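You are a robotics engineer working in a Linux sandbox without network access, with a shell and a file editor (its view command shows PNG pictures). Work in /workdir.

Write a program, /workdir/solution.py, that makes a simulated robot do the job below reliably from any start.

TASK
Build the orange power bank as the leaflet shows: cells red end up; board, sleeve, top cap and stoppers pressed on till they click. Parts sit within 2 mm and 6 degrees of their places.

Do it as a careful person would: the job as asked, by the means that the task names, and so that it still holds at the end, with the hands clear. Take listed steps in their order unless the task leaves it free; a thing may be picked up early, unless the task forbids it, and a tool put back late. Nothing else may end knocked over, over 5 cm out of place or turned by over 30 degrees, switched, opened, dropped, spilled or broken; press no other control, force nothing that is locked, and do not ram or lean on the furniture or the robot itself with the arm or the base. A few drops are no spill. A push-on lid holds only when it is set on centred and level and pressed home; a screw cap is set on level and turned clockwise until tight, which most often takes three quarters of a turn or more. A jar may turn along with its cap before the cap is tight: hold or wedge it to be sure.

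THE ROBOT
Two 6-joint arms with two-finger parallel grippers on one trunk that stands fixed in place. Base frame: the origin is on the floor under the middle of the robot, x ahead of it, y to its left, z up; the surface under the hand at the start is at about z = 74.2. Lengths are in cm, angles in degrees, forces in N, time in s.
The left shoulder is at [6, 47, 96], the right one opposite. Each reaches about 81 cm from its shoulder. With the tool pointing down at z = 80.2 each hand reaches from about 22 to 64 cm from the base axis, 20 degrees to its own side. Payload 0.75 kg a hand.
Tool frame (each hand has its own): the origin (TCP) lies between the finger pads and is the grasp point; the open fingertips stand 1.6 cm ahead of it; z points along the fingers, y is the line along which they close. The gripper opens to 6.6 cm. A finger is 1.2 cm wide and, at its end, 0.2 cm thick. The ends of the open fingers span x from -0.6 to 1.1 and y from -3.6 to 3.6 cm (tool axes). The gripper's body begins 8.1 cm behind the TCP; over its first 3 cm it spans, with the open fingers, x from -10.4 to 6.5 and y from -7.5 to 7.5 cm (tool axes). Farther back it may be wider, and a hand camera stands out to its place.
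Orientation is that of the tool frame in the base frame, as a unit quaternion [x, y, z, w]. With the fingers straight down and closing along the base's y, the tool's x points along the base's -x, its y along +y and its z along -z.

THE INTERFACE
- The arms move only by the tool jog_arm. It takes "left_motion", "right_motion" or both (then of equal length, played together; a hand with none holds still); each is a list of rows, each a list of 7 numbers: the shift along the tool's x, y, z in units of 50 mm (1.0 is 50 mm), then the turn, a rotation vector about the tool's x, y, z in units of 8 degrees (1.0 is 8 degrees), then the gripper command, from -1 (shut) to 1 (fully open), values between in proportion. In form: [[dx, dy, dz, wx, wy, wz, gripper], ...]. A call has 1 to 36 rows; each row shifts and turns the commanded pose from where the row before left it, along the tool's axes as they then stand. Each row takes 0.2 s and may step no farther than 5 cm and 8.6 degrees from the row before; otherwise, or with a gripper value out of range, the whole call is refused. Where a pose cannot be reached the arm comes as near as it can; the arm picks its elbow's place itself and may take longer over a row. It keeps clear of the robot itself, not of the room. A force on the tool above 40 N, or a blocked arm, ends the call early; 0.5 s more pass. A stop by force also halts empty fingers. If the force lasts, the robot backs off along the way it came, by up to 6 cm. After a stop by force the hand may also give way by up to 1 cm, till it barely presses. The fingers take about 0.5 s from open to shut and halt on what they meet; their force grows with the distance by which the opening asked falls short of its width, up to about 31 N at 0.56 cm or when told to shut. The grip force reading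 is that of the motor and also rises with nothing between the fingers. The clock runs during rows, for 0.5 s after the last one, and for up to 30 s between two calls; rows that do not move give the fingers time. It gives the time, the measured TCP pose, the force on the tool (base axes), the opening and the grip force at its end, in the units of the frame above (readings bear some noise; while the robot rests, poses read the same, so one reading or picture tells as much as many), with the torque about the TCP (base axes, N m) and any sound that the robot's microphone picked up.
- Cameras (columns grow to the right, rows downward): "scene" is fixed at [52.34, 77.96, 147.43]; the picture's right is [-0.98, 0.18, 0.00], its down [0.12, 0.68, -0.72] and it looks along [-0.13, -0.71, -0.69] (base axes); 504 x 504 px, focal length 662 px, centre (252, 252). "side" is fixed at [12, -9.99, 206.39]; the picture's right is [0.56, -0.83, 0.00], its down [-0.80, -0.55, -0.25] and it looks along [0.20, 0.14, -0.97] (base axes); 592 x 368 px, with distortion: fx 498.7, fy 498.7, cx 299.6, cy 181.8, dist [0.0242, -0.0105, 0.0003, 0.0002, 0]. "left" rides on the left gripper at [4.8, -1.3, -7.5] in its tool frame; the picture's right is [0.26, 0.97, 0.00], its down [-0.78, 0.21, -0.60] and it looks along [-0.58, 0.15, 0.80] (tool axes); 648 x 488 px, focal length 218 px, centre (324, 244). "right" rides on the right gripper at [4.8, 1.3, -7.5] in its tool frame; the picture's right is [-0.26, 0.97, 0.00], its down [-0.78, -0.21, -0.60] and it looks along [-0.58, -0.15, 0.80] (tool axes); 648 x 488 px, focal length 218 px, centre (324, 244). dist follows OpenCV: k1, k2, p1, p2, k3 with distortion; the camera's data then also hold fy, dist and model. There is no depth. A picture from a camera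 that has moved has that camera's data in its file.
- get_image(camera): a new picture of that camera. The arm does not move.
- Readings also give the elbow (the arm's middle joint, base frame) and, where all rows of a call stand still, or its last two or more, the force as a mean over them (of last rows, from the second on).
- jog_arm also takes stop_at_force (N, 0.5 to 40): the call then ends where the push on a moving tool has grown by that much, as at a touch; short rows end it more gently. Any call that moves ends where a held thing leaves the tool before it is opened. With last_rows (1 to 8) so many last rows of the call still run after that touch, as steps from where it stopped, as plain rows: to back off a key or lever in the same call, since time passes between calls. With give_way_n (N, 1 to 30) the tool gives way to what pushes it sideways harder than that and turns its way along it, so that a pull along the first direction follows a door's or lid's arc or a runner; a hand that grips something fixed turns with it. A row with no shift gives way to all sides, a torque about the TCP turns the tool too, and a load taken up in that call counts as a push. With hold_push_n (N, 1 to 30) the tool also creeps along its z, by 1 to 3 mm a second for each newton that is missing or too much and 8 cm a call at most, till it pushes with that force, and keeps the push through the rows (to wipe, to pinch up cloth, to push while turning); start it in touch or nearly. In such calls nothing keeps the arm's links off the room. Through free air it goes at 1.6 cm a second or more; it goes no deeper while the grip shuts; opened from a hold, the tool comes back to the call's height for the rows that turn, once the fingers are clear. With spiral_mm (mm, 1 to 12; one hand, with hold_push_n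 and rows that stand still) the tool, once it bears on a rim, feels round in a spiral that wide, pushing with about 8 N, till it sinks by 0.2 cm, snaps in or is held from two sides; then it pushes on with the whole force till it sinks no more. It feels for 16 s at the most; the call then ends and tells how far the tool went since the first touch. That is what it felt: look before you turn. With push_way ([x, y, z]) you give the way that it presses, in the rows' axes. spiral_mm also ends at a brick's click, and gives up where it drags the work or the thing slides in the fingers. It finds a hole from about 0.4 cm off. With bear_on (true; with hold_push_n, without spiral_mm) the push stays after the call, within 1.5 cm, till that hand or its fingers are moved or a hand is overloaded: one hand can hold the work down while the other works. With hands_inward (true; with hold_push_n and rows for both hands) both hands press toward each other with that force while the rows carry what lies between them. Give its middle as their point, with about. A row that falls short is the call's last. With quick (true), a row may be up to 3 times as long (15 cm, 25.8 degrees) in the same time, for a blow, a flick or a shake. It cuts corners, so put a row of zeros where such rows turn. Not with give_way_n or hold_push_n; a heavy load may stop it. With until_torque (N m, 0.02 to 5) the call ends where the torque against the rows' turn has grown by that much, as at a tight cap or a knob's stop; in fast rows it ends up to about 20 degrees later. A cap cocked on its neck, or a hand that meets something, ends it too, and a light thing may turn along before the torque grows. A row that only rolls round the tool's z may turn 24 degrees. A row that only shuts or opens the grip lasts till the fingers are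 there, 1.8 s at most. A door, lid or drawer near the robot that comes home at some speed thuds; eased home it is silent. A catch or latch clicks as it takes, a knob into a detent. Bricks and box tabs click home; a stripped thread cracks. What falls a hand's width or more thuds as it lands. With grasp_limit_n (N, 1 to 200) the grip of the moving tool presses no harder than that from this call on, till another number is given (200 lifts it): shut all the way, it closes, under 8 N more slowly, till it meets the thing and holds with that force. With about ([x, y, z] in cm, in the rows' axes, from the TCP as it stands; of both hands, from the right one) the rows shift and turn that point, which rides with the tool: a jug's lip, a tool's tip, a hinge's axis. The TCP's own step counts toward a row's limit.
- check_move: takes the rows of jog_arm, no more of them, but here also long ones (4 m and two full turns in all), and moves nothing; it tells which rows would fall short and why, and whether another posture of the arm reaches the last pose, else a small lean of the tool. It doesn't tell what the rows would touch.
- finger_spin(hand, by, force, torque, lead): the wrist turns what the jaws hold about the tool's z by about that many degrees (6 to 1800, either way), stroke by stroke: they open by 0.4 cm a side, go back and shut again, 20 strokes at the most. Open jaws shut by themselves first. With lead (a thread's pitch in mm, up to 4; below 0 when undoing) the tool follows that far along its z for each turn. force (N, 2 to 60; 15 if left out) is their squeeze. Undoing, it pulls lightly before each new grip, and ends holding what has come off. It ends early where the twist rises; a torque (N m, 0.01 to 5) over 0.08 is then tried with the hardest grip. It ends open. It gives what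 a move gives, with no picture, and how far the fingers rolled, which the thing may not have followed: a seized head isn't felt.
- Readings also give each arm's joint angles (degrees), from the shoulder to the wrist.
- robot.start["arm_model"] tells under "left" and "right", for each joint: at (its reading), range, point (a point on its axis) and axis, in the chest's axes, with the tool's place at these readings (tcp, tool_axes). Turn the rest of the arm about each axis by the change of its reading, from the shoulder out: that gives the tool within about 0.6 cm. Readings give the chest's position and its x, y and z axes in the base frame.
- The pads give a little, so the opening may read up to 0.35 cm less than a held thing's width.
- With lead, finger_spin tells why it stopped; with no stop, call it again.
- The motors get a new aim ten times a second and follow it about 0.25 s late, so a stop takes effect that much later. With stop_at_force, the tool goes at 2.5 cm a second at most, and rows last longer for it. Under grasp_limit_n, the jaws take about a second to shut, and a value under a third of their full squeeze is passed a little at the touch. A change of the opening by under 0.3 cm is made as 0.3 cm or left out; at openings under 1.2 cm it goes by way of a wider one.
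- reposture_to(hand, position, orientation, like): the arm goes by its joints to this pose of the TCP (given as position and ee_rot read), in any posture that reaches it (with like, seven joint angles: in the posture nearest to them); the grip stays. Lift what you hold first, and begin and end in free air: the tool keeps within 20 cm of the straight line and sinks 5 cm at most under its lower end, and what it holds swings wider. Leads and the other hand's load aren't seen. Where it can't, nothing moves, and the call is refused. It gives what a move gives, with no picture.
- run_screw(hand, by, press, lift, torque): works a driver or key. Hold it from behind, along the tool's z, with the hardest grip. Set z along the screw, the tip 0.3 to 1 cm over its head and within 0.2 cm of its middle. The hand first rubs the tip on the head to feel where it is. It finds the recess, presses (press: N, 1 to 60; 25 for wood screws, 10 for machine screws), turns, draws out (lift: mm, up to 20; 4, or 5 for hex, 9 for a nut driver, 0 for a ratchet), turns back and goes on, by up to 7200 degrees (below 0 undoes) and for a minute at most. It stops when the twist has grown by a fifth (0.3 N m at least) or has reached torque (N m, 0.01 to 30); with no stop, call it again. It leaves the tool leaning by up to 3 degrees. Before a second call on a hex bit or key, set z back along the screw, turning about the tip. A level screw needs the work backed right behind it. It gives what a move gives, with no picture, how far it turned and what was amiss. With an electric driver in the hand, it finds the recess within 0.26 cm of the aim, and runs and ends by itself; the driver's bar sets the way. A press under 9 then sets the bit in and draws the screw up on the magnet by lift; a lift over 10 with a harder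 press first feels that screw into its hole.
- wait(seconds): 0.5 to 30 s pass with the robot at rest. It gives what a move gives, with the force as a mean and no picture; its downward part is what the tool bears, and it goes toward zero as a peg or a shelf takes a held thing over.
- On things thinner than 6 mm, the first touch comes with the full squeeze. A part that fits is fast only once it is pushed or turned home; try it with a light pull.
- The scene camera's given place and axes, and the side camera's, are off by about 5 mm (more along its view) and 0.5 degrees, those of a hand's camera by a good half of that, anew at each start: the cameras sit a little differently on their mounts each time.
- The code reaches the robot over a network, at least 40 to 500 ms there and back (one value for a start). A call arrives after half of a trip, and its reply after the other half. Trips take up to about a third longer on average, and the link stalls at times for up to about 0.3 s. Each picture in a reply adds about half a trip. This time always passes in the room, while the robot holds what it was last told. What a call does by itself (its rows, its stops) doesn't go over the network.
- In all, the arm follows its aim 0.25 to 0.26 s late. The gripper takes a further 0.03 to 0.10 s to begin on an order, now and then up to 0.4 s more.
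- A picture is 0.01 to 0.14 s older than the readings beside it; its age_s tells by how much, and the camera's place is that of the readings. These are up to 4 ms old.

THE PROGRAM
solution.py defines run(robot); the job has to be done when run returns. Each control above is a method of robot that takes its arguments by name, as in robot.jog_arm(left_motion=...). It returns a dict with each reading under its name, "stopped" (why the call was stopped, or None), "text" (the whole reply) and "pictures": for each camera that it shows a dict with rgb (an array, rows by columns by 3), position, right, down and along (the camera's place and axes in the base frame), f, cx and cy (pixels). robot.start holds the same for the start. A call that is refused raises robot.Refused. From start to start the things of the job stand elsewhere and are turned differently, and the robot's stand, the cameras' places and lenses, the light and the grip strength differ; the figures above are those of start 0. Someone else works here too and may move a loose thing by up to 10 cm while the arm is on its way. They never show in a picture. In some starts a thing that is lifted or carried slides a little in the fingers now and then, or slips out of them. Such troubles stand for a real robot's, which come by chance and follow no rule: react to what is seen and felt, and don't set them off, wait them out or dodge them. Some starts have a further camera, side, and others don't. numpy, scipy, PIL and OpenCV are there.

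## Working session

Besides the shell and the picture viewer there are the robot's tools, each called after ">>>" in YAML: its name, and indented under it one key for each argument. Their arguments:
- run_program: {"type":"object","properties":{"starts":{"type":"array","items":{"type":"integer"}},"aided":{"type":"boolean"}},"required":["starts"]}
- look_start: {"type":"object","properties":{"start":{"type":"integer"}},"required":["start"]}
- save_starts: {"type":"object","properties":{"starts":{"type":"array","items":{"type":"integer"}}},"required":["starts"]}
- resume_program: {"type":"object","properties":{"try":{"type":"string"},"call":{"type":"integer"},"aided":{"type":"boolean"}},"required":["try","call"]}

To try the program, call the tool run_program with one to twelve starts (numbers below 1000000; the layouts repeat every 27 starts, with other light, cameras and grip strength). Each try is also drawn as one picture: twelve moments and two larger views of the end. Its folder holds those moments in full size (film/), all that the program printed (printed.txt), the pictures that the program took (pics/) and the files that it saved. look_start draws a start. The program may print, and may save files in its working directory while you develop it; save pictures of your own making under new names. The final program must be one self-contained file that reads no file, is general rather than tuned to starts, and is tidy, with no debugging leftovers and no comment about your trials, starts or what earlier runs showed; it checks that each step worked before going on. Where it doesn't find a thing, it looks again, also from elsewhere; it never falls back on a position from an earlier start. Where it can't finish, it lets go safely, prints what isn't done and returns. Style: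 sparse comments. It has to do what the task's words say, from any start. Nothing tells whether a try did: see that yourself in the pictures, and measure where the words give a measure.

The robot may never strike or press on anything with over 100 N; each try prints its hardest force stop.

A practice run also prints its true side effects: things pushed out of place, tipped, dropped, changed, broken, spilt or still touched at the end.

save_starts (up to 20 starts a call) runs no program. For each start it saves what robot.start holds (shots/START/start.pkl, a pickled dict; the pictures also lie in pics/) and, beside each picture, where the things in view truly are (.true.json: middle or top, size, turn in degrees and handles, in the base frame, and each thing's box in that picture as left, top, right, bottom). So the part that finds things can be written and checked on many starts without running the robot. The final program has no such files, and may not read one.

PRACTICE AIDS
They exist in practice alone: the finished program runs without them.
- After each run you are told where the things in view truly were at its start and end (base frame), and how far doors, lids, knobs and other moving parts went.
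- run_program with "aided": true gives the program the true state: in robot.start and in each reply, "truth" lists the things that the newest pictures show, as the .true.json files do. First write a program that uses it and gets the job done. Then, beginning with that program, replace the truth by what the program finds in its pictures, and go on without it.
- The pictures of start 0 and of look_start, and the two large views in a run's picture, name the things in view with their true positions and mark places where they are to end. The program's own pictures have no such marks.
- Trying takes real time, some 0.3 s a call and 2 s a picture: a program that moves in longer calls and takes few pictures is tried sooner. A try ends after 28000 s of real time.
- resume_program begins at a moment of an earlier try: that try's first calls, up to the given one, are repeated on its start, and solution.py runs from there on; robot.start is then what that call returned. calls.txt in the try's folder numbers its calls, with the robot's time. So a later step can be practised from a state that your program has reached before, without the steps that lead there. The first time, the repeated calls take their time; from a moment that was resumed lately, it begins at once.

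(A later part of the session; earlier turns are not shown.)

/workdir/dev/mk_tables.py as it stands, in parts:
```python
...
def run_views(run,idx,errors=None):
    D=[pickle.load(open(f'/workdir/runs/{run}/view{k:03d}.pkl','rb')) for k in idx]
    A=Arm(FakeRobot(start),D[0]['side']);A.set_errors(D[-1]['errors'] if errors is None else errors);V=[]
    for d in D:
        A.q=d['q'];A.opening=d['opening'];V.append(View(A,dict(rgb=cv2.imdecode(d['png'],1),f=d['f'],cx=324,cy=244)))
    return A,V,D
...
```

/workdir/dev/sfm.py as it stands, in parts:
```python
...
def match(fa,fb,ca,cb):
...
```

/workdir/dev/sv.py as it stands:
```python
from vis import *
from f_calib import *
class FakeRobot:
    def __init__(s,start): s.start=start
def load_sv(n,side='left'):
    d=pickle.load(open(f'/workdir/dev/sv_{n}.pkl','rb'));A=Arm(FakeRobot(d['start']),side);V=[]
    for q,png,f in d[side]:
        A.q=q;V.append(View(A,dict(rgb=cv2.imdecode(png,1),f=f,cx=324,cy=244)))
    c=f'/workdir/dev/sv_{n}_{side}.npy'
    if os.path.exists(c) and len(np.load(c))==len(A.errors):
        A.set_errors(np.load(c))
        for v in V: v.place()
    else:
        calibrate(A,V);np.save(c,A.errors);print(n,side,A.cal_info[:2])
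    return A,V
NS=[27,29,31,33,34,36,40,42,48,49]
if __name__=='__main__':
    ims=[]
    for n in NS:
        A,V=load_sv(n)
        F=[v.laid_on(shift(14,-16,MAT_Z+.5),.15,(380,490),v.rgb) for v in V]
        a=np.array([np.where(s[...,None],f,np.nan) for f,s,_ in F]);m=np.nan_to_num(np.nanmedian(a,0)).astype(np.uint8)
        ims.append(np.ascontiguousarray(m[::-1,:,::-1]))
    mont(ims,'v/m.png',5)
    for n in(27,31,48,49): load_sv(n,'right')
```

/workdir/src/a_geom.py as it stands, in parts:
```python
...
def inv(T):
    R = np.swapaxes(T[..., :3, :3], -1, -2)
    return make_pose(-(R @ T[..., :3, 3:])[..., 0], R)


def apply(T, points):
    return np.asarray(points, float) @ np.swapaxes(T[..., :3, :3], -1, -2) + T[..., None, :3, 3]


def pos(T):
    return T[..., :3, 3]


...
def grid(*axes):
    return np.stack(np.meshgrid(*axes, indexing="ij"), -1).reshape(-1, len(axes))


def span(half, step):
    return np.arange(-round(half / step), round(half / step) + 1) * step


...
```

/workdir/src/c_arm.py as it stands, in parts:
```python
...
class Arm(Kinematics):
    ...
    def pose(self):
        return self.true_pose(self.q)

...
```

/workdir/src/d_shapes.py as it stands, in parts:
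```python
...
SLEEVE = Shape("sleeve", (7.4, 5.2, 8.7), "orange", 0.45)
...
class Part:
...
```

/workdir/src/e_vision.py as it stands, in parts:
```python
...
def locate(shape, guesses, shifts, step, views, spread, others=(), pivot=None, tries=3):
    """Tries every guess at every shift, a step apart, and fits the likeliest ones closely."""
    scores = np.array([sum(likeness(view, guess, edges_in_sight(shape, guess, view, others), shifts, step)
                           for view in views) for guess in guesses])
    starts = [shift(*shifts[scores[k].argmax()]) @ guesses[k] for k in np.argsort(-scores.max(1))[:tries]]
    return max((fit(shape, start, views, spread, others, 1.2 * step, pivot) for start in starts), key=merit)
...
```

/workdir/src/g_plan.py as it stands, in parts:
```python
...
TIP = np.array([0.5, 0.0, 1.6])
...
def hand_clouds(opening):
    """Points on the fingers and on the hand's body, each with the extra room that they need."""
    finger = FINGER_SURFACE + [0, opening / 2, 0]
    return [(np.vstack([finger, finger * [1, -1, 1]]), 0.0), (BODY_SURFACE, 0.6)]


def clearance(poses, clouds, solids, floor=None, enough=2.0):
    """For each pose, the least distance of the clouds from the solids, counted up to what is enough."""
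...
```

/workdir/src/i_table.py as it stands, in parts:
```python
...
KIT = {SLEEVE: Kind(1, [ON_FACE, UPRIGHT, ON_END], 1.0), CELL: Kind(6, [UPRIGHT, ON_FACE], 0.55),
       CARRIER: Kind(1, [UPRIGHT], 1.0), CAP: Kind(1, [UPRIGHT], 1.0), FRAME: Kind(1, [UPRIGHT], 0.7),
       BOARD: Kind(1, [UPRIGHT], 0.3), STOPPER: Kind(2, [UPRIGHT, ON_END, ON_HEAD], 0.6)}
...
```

View /workdir/v/a.png

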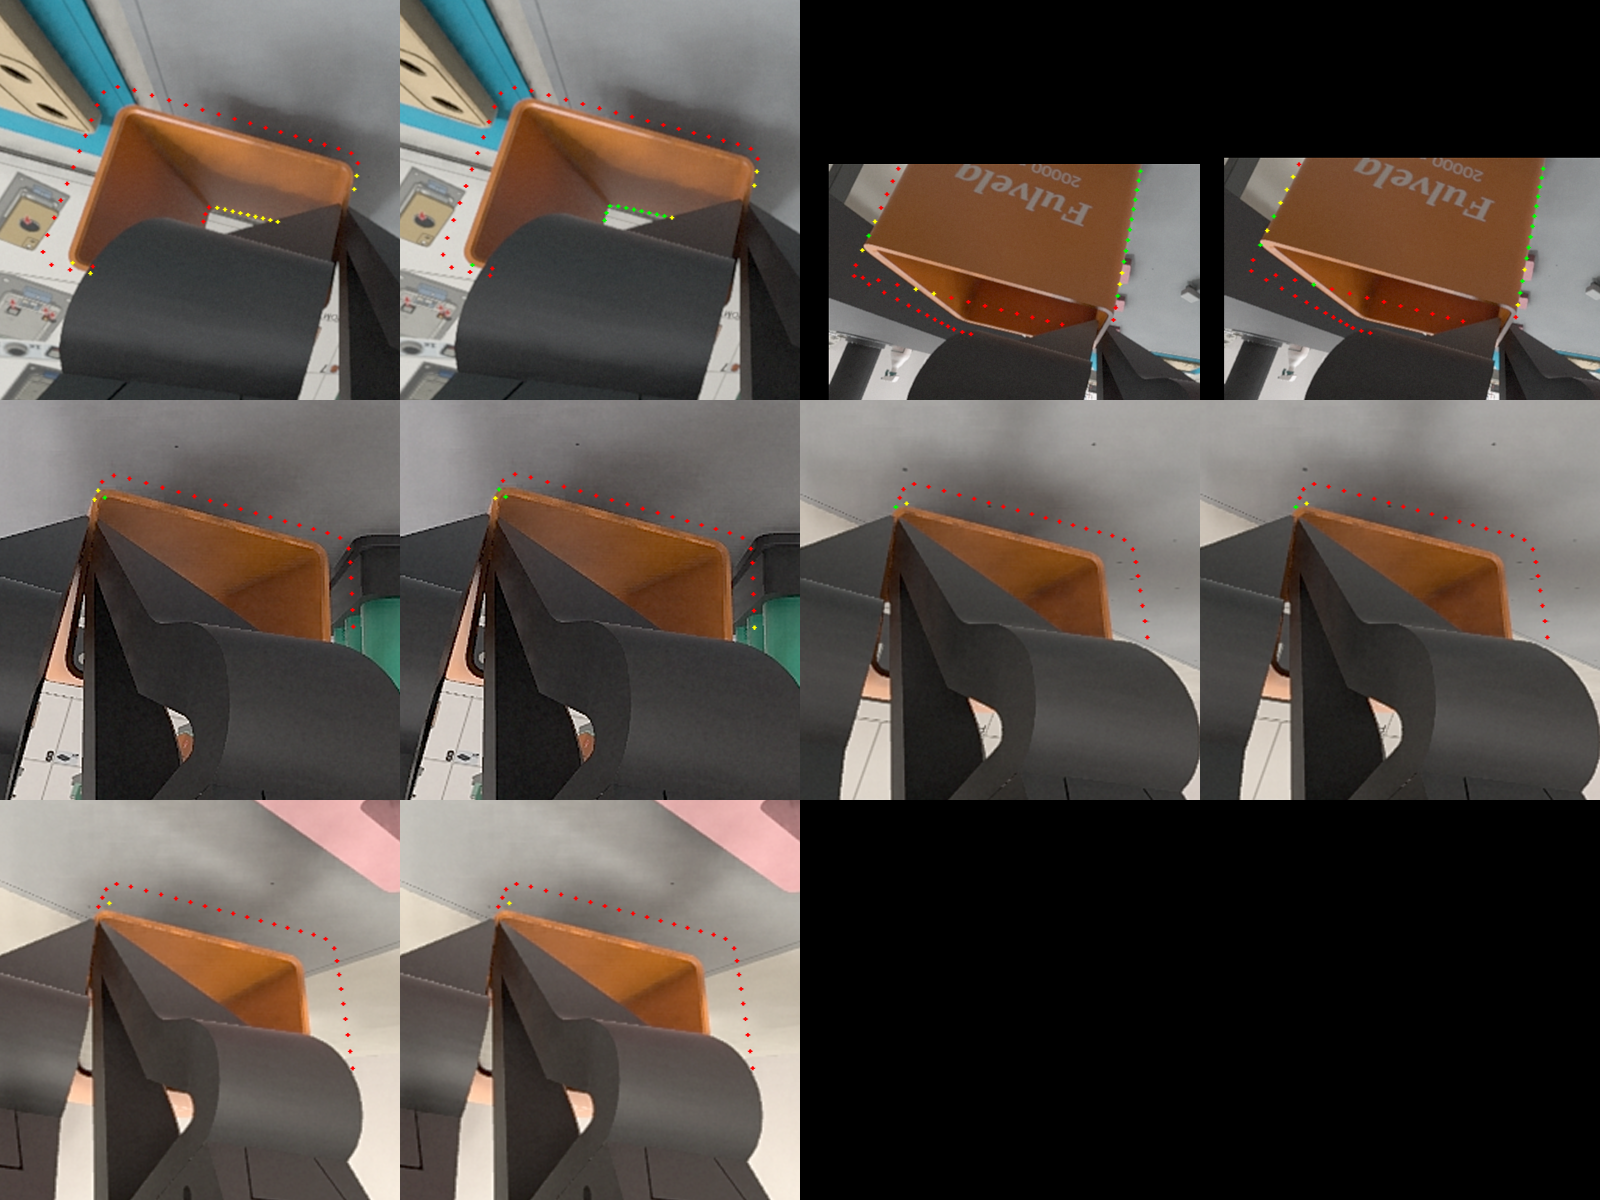

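```bash
cd /workdir && for d in runs/02[2-8]_*; do grep -A8 "restage sleeve" $d/log.txt | grep -E "restage sleeve|grip|held sleeve|see sleeve" | sed -E 's/ bias.*//; s/^== restage sleeve/\n'$(basename $d)'/' | cut -c1-105 | tr '\n' '|' | sed -E 's/ +/ /g; s/\|\|/\n/g; s/ sleeve #[0-9]+//g; s/grip \[[^]]*\] \[[^]]*\]/grip/g; s/\[[^]]*\] -> \[[^]]*\]//g'; echo; done | grep -v '^$' | cut -c1-260
```

```text
|025_start1 left 46.7  [0. 1. 0.] lean 32 skew 20| see [ 0.02 -0.02 -0. ] [-0. 0.2 -0.2] 0.90 70| grip 0.12 33.2| see [ 0.97 -0.36 0.06] [-0.4 0. 17.8] 0.81 67
025_start1 left 13.9  [0. 0. 1.] lean 38 skew 0| see [-0.03 0.05 0.06] [ 0.5 -0.3 -0.3] 0.89 74| grip 0.12 33.1| held [-0.01 0.01 0.03] [-0.3 0.3 0.1] 0.88 46| held [0.01 0. 0.03] [-0.2 -0.1 -0.2] 0.92 47| see [-0.22 -0.06 0.08] [-0.2 0.4 -3.4] 0.68 75| see [0
|025_start14 left 14.9  [0. 0. 1.] lean 38 skew 0| see [-0.07 0.02 0.05] [-0.1 -0.4 0. ] 0.97 84| grip 0.14 32.7| held [ 0.6 0.08 -0.09] [-0.4 -0.2 -0.1] 0.99 24| held [ 0. 0.01 -0.05] [-0. 0.1 -0.1] 0.99 23| see [-0. 0. 0.04] [0.2 0.2 0.2] 0.93 82| see [0.1 0
|025_start15 right 79.6  [0. 1. 0.] lean 32 skew 30
025_start15 right 79.0  [0. 1. 0.] lean 32 skew 30| see [0.01 0.03 0.01] [ 0.2 0. -0. ] 0.90 84| grip 0.12 32.1| see [-1.4 -0.21 0.01] [-0.1 0.1 21.5] 0.55 86
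025_start15 right 28.1  [0. 0. 1.] lean 32 skew 0| see [-0.42 0.65 -0. ] [ 0.2 -0.2 9.2] 0.93 66| see [-0.02 -0.01 0.02] [0.3 0.2 0.3] 0.96 69| grip 0.11 32.4| held [-0.05 0.2 -0.14] [-18.8 4.6 -0.1] 0.31 55| held [-0.05 0.19 -0.15] [-19. 4.5 -0.1] 0.34 55
025_start15 right 28.5  [0. 0. 1.] lean 33 skew 0| see [-0.08 -0.04 0.03] [-0.4 -0.1 0. ] 0.95 73| grip 2.41 0.0|
|027_start7 left 13.9  [0. 0. 1.] lean 38 skew 0| see [ 0.05 -0.01 0.02] [-0.1 0. -0.1] 0.96 82| grip 0.13 32.6| held [ 0.67 -0.17 -0.08] [-0.2 0.3 0. ] 0.96 22| held [-0.01 -0.01 -0.03] [-0.4 0.6 -0. ] 1.00 22| see [ 0.09 -0.05 0.05] [0.1 0.1 0.4] 0.97 84|
|028_start108 left 43.6  [0. 1. 0.] lean 32 skew 0| see [0.02 0.03 0.04] [-0.1 0. 0. ] 0.96 100| grip 0.13 32.9| held [0.18 0.04 0.02] [-0.5 0.1 -0.3] 0.91 70| held [-0. 0.01 -0. ] [-0.1 0. 0. ] 0.93 70| see [0.01 0.01 0.04] [0.1 0.1 0.1] 0.95 100
028_start108 left 25.9  [0. 0. 1.] lean 32 skew 0| see [0.06 0. 0.04] [-0.1 -0.2 0. ] 0.87 69| grip 0.13 33.8| held [-0.26 -0.42 -0.46] [13.1 -7.7 -0.4] 0.47 51| held [ 0.25 0.55 -0.46] [13.7 -7.2 0.4] 0.86 49| held [ 0. -0. -0.01] [ 0. 0.1 -0. ] 0.87 49|
|028_start110 left 16.1  [0. 0. 1.] lean 45 skew 0| see [-0.05 0. 0.01] [ 0.2 -0.2 -0. ] 0.89 79| grip 0.12 33.4| held [ 0.14 -0.01 -1.92] [-6.3 31.2 1.3] 0.61 86| held [-0.01 0.16 -1.24] [0.6 0.1 0. ] 0.66 85| see [-0.96 -0.19 -0.01] [ 0.3 -1. 0. ] 0.29 99
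028_start110 left 34.8  [0. 1. 0.] lean 32 skew 0| see [0.03 0.07 0.02] [ 0.1 -0. -0.1] 0.92 70| grip 0.12 32.6| held [-0.15 -0.02 0.02] [-0. 0.5 -0.5] 0.69 40| held [ 0.02 -0.02 -0.03] [ 0. -0.1 -0.3] 0.79 40| see [-0.03 0.02 0.09] [-0.1 0.2 0.7] 0.93 72
028_start110 left 14.2  [0. 0. 1.] lean 45 skew 0| see [-0.02 -0.02 0.01] [ 0.4 -0.3 -0.1] 0.91 79| grip 0.12 33.0| held [-0.02 0.02 0.02] [ 0. 0.2 -0.1] 0.89 49| held [-0.02 -0.25 -0.71] [-4.1 0.4 0.3] 0.71 59| see [-0.19 0.28 0.07] [-0.2 0.1 -0.4] 0.86 78|
|028_start118 left 15.7  [0. 0. 1.] lean 45 skew 0| see [-0.02 0.04 0.02] [ 0.5 0. -0.3] 0.82 81| grip 0.11 32.9| held [-0.04 -0.39 0.02] [-0.6 -0.5 0. ] 0.75 59| held [ 0.01 0.06 -0.08] [ 0.1 -0.1 0.7] 0.85 59| see [-0.03 -0.01 0.07] [0. 0.1 0. ] 0.95 95|
|028_start122 left 14.8  [0. 0. 1.] lean 38 skew 0| see [-0.03 0.01 0.03] [-0.1 -0.4 0.2] 0.96 82| grip 0.11 32.9| held [ 0.36 -0.14 -2.21] [-4.4 33.9 -0.8] 0.68 64| held [-0.02 0.03 -0.06] [ 0.2 0.1 -0.1] 0.70 64| see [0.29 0.94 0. ] [ 0.1 -0.2 4.9] 0.31 96
028_start122 left 38.9  [0. 1. 0.] lean 32 skew 0| see [ 0.01 -0. 0. ] [ 0.1 -0.2 -0.1] 0.96 91| grip 0.11 33.3| held [ 0.05 0.11 -0.02] [0.3 0.1 0.6] 0.94 65
028_start122 left 43.5  [0. 1. 0.] lean 26 skew 10| see [ 0.03 -0.01 -0.01] [-0.4 0. -0.2] 0.89 82| grip 0.14 32.9| held [-0.19 0.09 0.91] [-2.6 8.2 -1.1] 0.68 23| held [-0.04 -0.02 -0.03] [ 0. -0.4 0.4] 0.64 25| see [0.56 1.49 0.09] [ 0.1 -0.2 -3.4] 0.95 78
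028_start122 left 15.7  [0. 0. 1.] lean 38 skew 0| see [0.02 0.01 0.01] [0.2 0. 0.1] 0.94 73| grip 0.11 33.2| held [0.01 0.01 0.01] [-0.2 0.2 0.1] 0.90 50| held [-0.01 0.01 0. ] [ 0.2 0.1 -0.1] 0.99 50| see [ 0.01 -0.03 0.02] [ 0.1 -0.3 0.1] 0.99 76|
|028_start123 right 79.9  [0. 1. 0.] lean 32 skew 30
028_start123 right 79.1  [0. 1. 0.] lean 32 skew 30| see [0.19 0.07 0.07] [ 0.1 -0.5 -0.3] 0.79 82| grip 0.12 32.8| held [-0.33 0.02 1.57] [ 6.3 -14.7 0.3] 0.49 35| held [ 0.38 -0.01 0.23] [ 1. -0.6 -1.1] 0.28 34
028_start123 left 17.9  [0. 0. 1.] lean 32 skew 0| see [ 0.05 0. -0.02] [0.2 0.2 0.3] 0.95 83| grip 0.12 33.6| held [ 0.12 0.18 -1.84] [-10.7 33.9 0.6] 0.62 48| held [-0.03 -0.04 -0. ] [-0.2 -0.2 -0.7] 0.58 47| see [-0.12 0.07 -0.01] [-0.7 0.1 -0.6] 0.30 88
028_start123 left 14.4  [0. 0. 1.] lean 32 skew 0| see [ 0.03 -0.07 0.01] [-0.1 0.1 0.1] 0.93 85| grip 0.12 32.7| held [-0.24 -0.21 0.6 ] [-0.1 0. -0. ] 0.66 21| held [ 0.02 0.04 -0.03] [ 0.2 -0.2 -0.3] 0.67 21| see [-0.3 -0.72 0.08] [ 0.3 -0.3 3.1] 0.98 80|
|028_start129 left 17.9  [0. 0. 1.] lean 32 skew 0| see [0.09 0.01 0.06] [-0.2 0.1 -0.3] 0.80 83| grip 0.11 32.9| held [ 0.36 0.04 -1.84] [-9.5 34.4 -1. ] 0.64 59| held [-0.02 -0.06 -1.21] [ 0.1 -0.2 -0.8] 0.74 58| see [-0.16 1.38 0. ] [ 0. -0. 0.7] 0.30 80
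028_start129 left 14.8  [0. 0. 1.] lean 45 skew 0| see [-0.03 -0.01 -0.03] [ 0.8 -0. 0.1] 0.89 98| grip 0.11 33.1| held [-0.06 -0.12 -0.07] [ 0.2 0. -0.1] 0.83 66| held [-0.06 -0.32 -0.09] [-4.3 0.6 1. ] 0.94 72| see [-0.11 -0.01 0.13] [ 0.3 0. -0.5] 0.86 93|grep: runs/022_start14/log.txt: No such file or directory
grep: runs/023_start27/log.txt: No such file or directory
grep: runs/023_start29/log.txt: No such file or directory
grep: runs/023_start31/log.txt: No such file or directory
grep: runs/023_start33/log.txt: No such file or directory
grep: runs/023_start34/log.txt: No such file or directory
grep: runs/023_start36/log.txt: No such file or directory
grep: runs/023_start40/log.txt: No such file or directory
grep: runs/023_start42/log.txt: No such file or directory
grep: runs/023_start48/log.txt: No such file or directory
grep: runs/023_start49/log.txt: No such file or directory
grep: runs/024_start14/log.txt: No such file or directory
grep: runs/026_start1/log.txt: No such file or directory
```

```bash
cd /workdir && cat > dev/q4.py <<'E'
from mk_tables import *
import re
SH={s.name:s for s in KIT}
for f in sorted(glob.glob('runs/02[578]_*/log.txt')):
    L=open(f).read().splitlines();run=f.split('/')[1]
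    for i,l in enumerate(L):
        if l.startswith('  grip') and re.search(r'\] 0\.1\d ',l):
            m=[re.match(r'  held sleeve #(\d+)',x) for x in L[i+1:i+3]];m=[x for x in m if x]
            if not m: continue
            k=int(m[0][1])
            try: A,(V,),(d,)=run_views(run,[k])
            except Exception as e: continue
            if d['side']!='left': continue
            P=[Part(SH[a],b) for a,b in d['parts']];p=P[d['held']];G=inv(p.pose)@V.tool
            shifts=grid(span(.1,.1),span(.4,.1),span(1.2,.1))@p.pose[:3,:3].T
            r=locate(SLEEVE,[p.pose],shifts,.1,[V],[.1,.1,.1,.02,.02,.02],[]);s=pos(inv(p.pose)@r.pose)
            c=[clearance(G[None],hand_clouds(2.38)[:1],[x])[0] for x in SLEEVE.solids]
            print(run,k,'tip',apply(G,TIP)[0],'z',G[:3,2],'x',G[:3,0],'clear %.2f'%min(c[1],c[3]),'slide',s,'%.2f'%r.support)
E
python dev/q4.py
```

```text
025_start1 60 tip [ 3.62 -1.65  7.4 ] z [ 0.   -0.78 -0.62] x [-0.    0.62 -0.78] clear 0.40 slide [0.01 0.05 0.01] 0.88
025_start14 57 tip [ 3.61 -1.72  7.49] z [ 0.   -0.79 -0.62] x [-0.   -0.62  0.79] clear 0.36 slide [-0.01 -0.1  -0.62] 0.99
027_start7 57 tip [ 3.61 -1.69  7.51] z [-0.   -0.79 -0.62] x [-0.   -0.62  0.79] clear 0.37 slide [-0.02 -0.09 -0.7 ] 0.97
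028_start108 88 tip [ 3.6  -1.74  1.23] z [-0.   -0.85  0.53] x [-0.    0.53  0.85] clear 0.33 slide [0.05 0.03 0.18] 0.92
028_start108 92 tip [-3.62 -1.65  7.54] z [-0.   -0.85 -0.53] x [-0.   -0.53  0.85] clear 0.24 slide [ 0.01  0.03 -1.02] 0.84
028_start110 75 tip [-3.61 -0.94  7.43] z [-0.   -0.71 -0.7 ] x [-0.   -0.7   0.71] clear 0.23 slide [ 0.03 -0.07 -0.72] 0.88
028_start110 83 tip [-3.61 -1.7   1.21] z [-0.   -0.85  0.53] x [-0.    0.53  0.85] clear 0.37 slide [-0.1  -0.45  0.19] 0.79
028_start110 87 tip [ 3.61 -0.8   7.35] z [ 0.   -0.71 -0.7 ] x [ 0.    0.7  -0.71] clear 0.29 slide [0.03 0.02 0.02] 0.89
028_start118 76 tip [-3.61 -0.97  7.48] z [-0.   -0.71 -0.7 ] x [-0.   -0.7   0.71] clear 0.25 slide [-0.04  0.02 -0.45] 0.83
028_start122 65 tip [ 3.62 -1.59  7.41] z [ 0.   -0.79 -0.62] x [ 0.   -0.62  0.79] clear 0.28 slide [ 0.08 -0.01 -0.65] 0.99
028_start122 73 tip [ 3.6  -1.77  1.32] z [ 0.   -0.85  0.53] x [0.   0.53 0.85] clear 0.30 slide [-0.04 -0.04  0.11] 0.94
028_start122 98 tip [-3.61 -1.7   1.14] z [-0.   -0.85  0.53] x [-0.   -0.53 -0.85] clear 0.29 slide [ 0.   -0.06  0.97] 0.98
028_start122 102 tip [ 3.61 -1.66  7.48] z [-0.   -0.78 -0.62] x [-0.    0.62 -0.78] clear 0.39 slide [-0.01  0.02  0.02] 0.90
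028_start123 92 tip [ 3.6  -1.72  7.54] z [-0.   -0.85 -0.53] x [-0.   -0.53  0.85] clear 0.31 slide [-0.09 -0.09 -1.22] 1.00
028_start123 100 tip [ 3.61 -1.72  7.53] z [-0.   -0.85 -0.52] x [-0.   -0.52  0.85] clear 0.31 slide [ 0.08 -0.   -1.09] 0.98
028_start129 91 tip [ 3.61 -1.63  7.47] z [ 0.   -0.85 -0.53] x [-0.   -0.53  0.85] clear 0.21 slide [ 0.08  0.1  -1.18] 1.00
028_start129 99 tip [ 3.61 -0.94  7.4 ] z [-0.   -0.68 -0.73] x [ 0.    0.73 -0.68] clear 0.47 slide [ 0.04 -0.07 -0.13] 0.84
```

```bash
cd /workdir && python - <<'E'
s=open('dev/q4.py').read()
s=s[:s.index("            c=[clearance")]+'''            G=inv(r.pose)@V.tool;t=apply(G,TIP)[0]
            rim=apply(inv(G),[t[0],-2.42*np.sign(G[1,2]),8.7*(t[2]>4)])[0]
            print(run,k,'rim in tool',rim,'slide %.2f'%s[2])
'''
exec(s.replace('from mk_tables','import sys;sys.path.insert(0,"dev")\nfrom mk_tables'))
E
python - <<'E'
import cv2,sys
sys.path.insert(0,'/workdir')
from mont import mont
ims=[cv2.imread('/workdir/start0/pics/000_scene.png')[0:200,170:400],cv2.imread('/workdir/start0/pics/000_side.png')]
print(ims[1].shape)
cv2.imwrite('/workdir/v/a.png',cv2.resize((255*(ims[0]/255.)**.5).astype('uint8'),None,fx=4,fy=4,interpolation=cv2.INTER_CUBIC))
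E
```

```text
025_start1 60 rim in tool [ 2.01 -0.01 -2.42] slide 0.01
025_start14 57 rim in tool [-1.53  0.02 -1.95] slide -0.62
027_start7 57 rim in tool [-1.63  0.02 -1.89] slide -0.70
028_start108 88 rim in tool [ 1.85 -0.04 -2.47] slide 0.18
028_start108 92 rim in tool [-1.54 -0.01 -1.94] slide -1.02
028_start110 75 rim in tool [-1.45  0.03 -1.1 ] slide -0.72
028_start110 83 rim in tool [ 1.55  0.   -2.07] slide 0.19
028_start110 87 rim in tool [ 1.82 -0.02 -1.69] slide 0.02
028_start118 76 rim in tool [-1.28 -0.02 -1.37] slide -0.45
028_start122 65 rim in tool [-1.47  0.05 -1.98] slide -0.65
028_start122 73 rim in tool [ 1.66  0.03 -2.59] slide 0.11
028_start122 98 rim in tool [-1.46 -0.09 -1.86] slide 0.97
028_start122 102 rim in tool [ 2.07 -0.01 -2.36] slide 0.02
028_start123 92 rim in tool [-1.7   0.01 -1.8 ] slide -1.22
028_start123 100 rim in tool [-1.6   0.01 -1.98] slide -1.09
028_start129 91 rim in tool [-1.67  0.01 -1.94] slide -1.18
028_start129 99 rim in tool [ 2.11  0.   -1.51] slide -0.13
(368, 592, 3)
```

View /workdir/v/a.png

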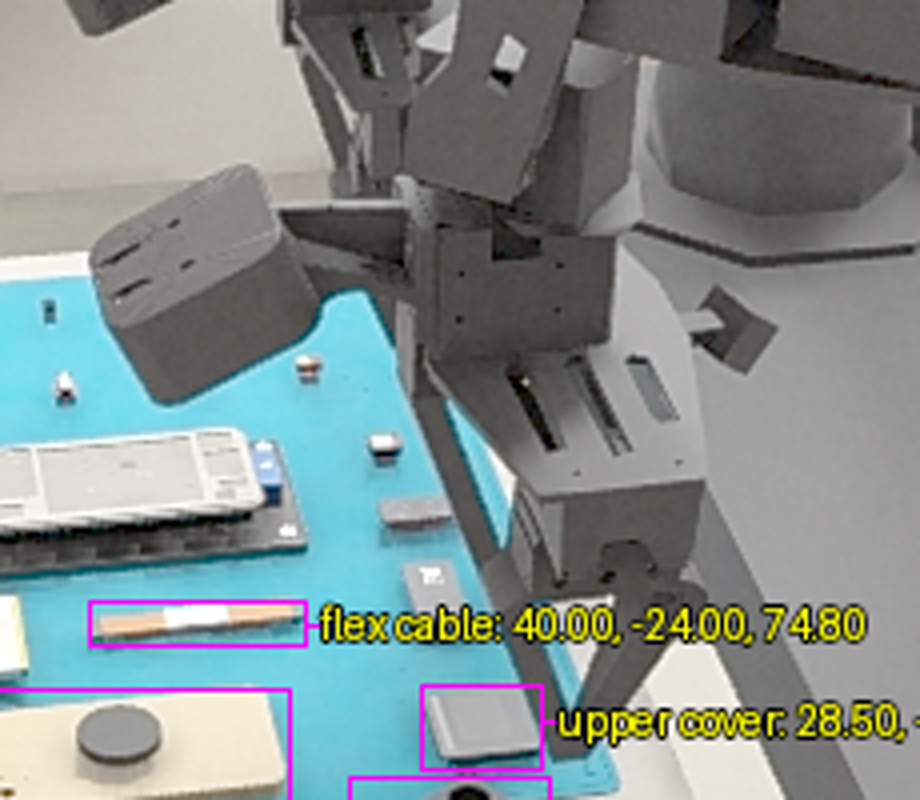

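```bash
cd /workdir && W=200 ./lg 028_start122 "== restage sleeve left 38.9" 42 | grep -v hint; ./lg 028_start108 "== stopper 2" 14
```

```text
== restage sleeve left 38.9 [39.77  3.26 76.85] -> [27.65 10.1  76.8 ] [0. 1. 0.] lean 32 skew 0
  see sleeve #72 [ 0.01 -0.    0.  ] [ 0.1 -0.2 -0.1] 0.96 91
  grip [-0.14  0.21 -0.1 ] [ 0.16 -0.26  0.04] 0.11 33.3
  held sleeve #73 [ 0.05  0.11 -0.02] [0.3 0.1 0.6] 0.94 65
  put (array([27.65, 10.1 , 76.8 ]), array([0., 1., 0.]))
   TEXT left hand out of reach, approached as far as the arm can: row 21 (row 21: the arm would meet the robot's body; short by 0.8 cm and 0.0 degrees)
!!  sleeve the arm was stopped on its way
   at call 292
  held sleeve #74 [-0.    0.01  0.  ] [-0.2  0.1 -0.2] 0.93 65
   TEXT heard: thud | stopped in row 25 (left hand): the held thing left the tool
!!  sleeve the arm was stopped on its way
   at call 301
== restage sleeve left 43.5 [29.62 23.31 77.75] -> [28.47 36.18 76.8 ] [0. 1. 0.] lean 26 skew 10
  see sleeve #97 [ 0.03 -0.01 -0.01] [-0.4  0.  -0.2] 0.89 82
  grip [ 0.   -0.09  0.02] [ 0.42  0.29 -0.01] 0.14 32.9
  held sleeve #98 [-0.19  0.09  0.91] [-2.6  8.2 -1.1] 0.68 23
  put (array([29.52, 35.75, 76.8 ]), array([0., 1., 0.]))
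  held sleeve #99 [-0.04 -0.02 -0.03] [ 0.  -0.4  0.4] 0.64 25
  see sleeve #100 [0.56 1.49 0.09] [ 0.1 -0.2 -3.4] 0.95 78
== restage sleeve left 15.7 [30.01 36.95 76.87] -> [39.65  3.95 74.2 ] [0. 0. 1.] lean 38 skew 0
  see sleeve #101 [0.02 0.01 0.01] [0.2 0.  0.1] 0.94 73
  grip [ 0.01  0.05 -0.03] [-0.79 -0.6   0.84] 0.11 33.2
  held sleeve #102 [0.01 0.01 0.01] [-0.2  0.2  0.1] 0.90 50
  put (array([39.65,  3.95, 74.2 ]), array([0., 0., 1.]))
  held sleeve #103 [-0.01  0.01  0.  ] [ 0.2  0.1 -0.1] 0.99 50
  see sleeve #104 [ 0.01 -0.03  0.02] [ 0.1 -0.3  0.1] 0.99 76
== sleeve 3.9 [39.74  3.86 74.22] lean 6 5.2 0.0
  see sleeve #105 [0.06 0.01 0.02] [ 0.   0.1 -0. ] 0.95 111
  grip [ 0.12  0.21 -0.01] [ 0.02 -0.44  0.22] 5.1 33.3
  held sleeve #106 [-0.05  0.01 -0.  ] [-0.2  0.7  0.1] 0.92 120
  held sleeve #107 [-0.01 -0.01 -0.02] [ 0.1 -0.1 -0.1] 0.92 120
  stack stack #107 [0.   0.13 0.  ] [-0.   0.  -2.5] 0.25 235
!!  sleeve the stack is not where it was
   at call 397
== stopper 2 4.7 [42.14 -4.01 74.13] lean 12 1.0 0.0
  see stopper #111 [ 0.02  0.04 -0.01] [ 0.  -0.1 -0. ] 0.85 53
  grip [ 0.05  0.06 -0.01] [ 0.33 -0.02  0.  ] 0.83 33.2
  held stopper #112 [ 0.02 -0.02  0.1 ] [-1.8 -1.  -0.1] 0.79 16
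  held stopper #113 [-0.01  0.01  0.01] [2.2 0.5 0. ] 0.71 15
  stack stack #113 [ 0.05 -0.01  0.02] [0.1 0.  0.8] 0.74 130
  above [ 0.08 -0.02  0.13]
  enter [0.05 0.01 0.24] [-7.8  1.9  4.2]
  lower [ 0.1  -0.07  0.22] [ 0.1  0.2 13.5]
  held stopper #114 [-0.02 -0.   -0.03] [2.3 0.8 0.1] 0.98 13
  seen [ 0.09 -0.02  0.19  2.27  0.93  0.73]
   push 6 [-0.8  0.8 16.1] [ 0.02 -0.04 -0.  ] 0.49 4
   push 12 [-0.6 -0.3 19.6] [ 0.01 -0.02 -0.01] 0.48 4
   push 18 [ 1.5  0.  24.8] [-0.01  0.01 -0.1 ] 0.40 4
```

View /workdir/runs/028_start122/film.png

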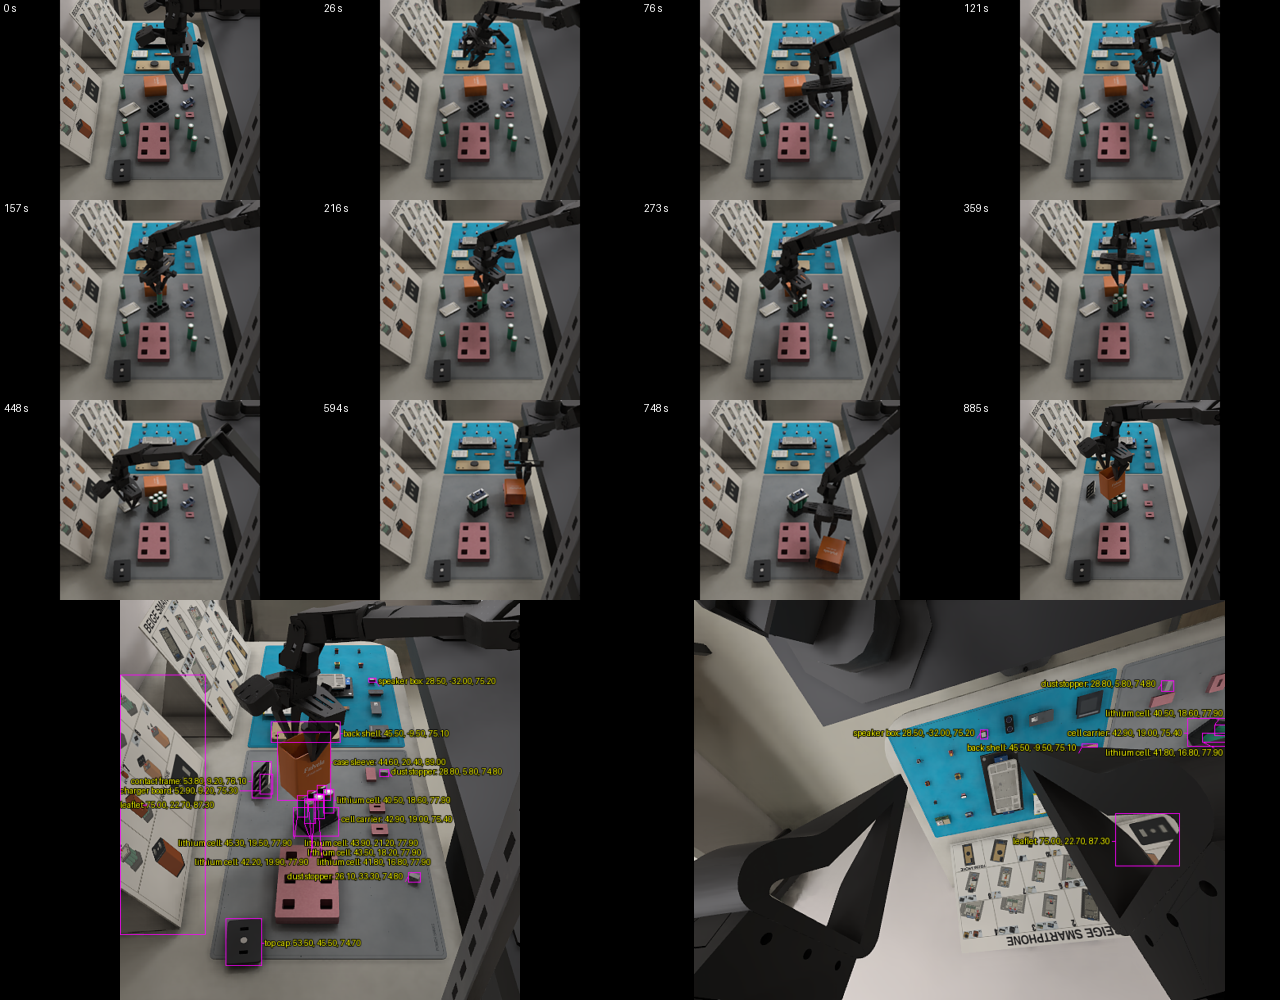

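```bash
cd /workdir && wc -l src/* && cat src/a_geom.py src/b_kin.py src/c_arm.py
```

```text
      0 src/__pycache__
    126 src/a_geom.py
    104 src/b_kin.py
    148 src/c_arm.py
    231 src/d_shapes.py
    220 src/e_vision.py
    162 src/f_calib.py
    242 src/g_plan.py
    188 src/h_hand.py
    301 src/i_table.py
    391 src/j_task.py
   2113 totalwc: src/__pycache__: Is a directory
```

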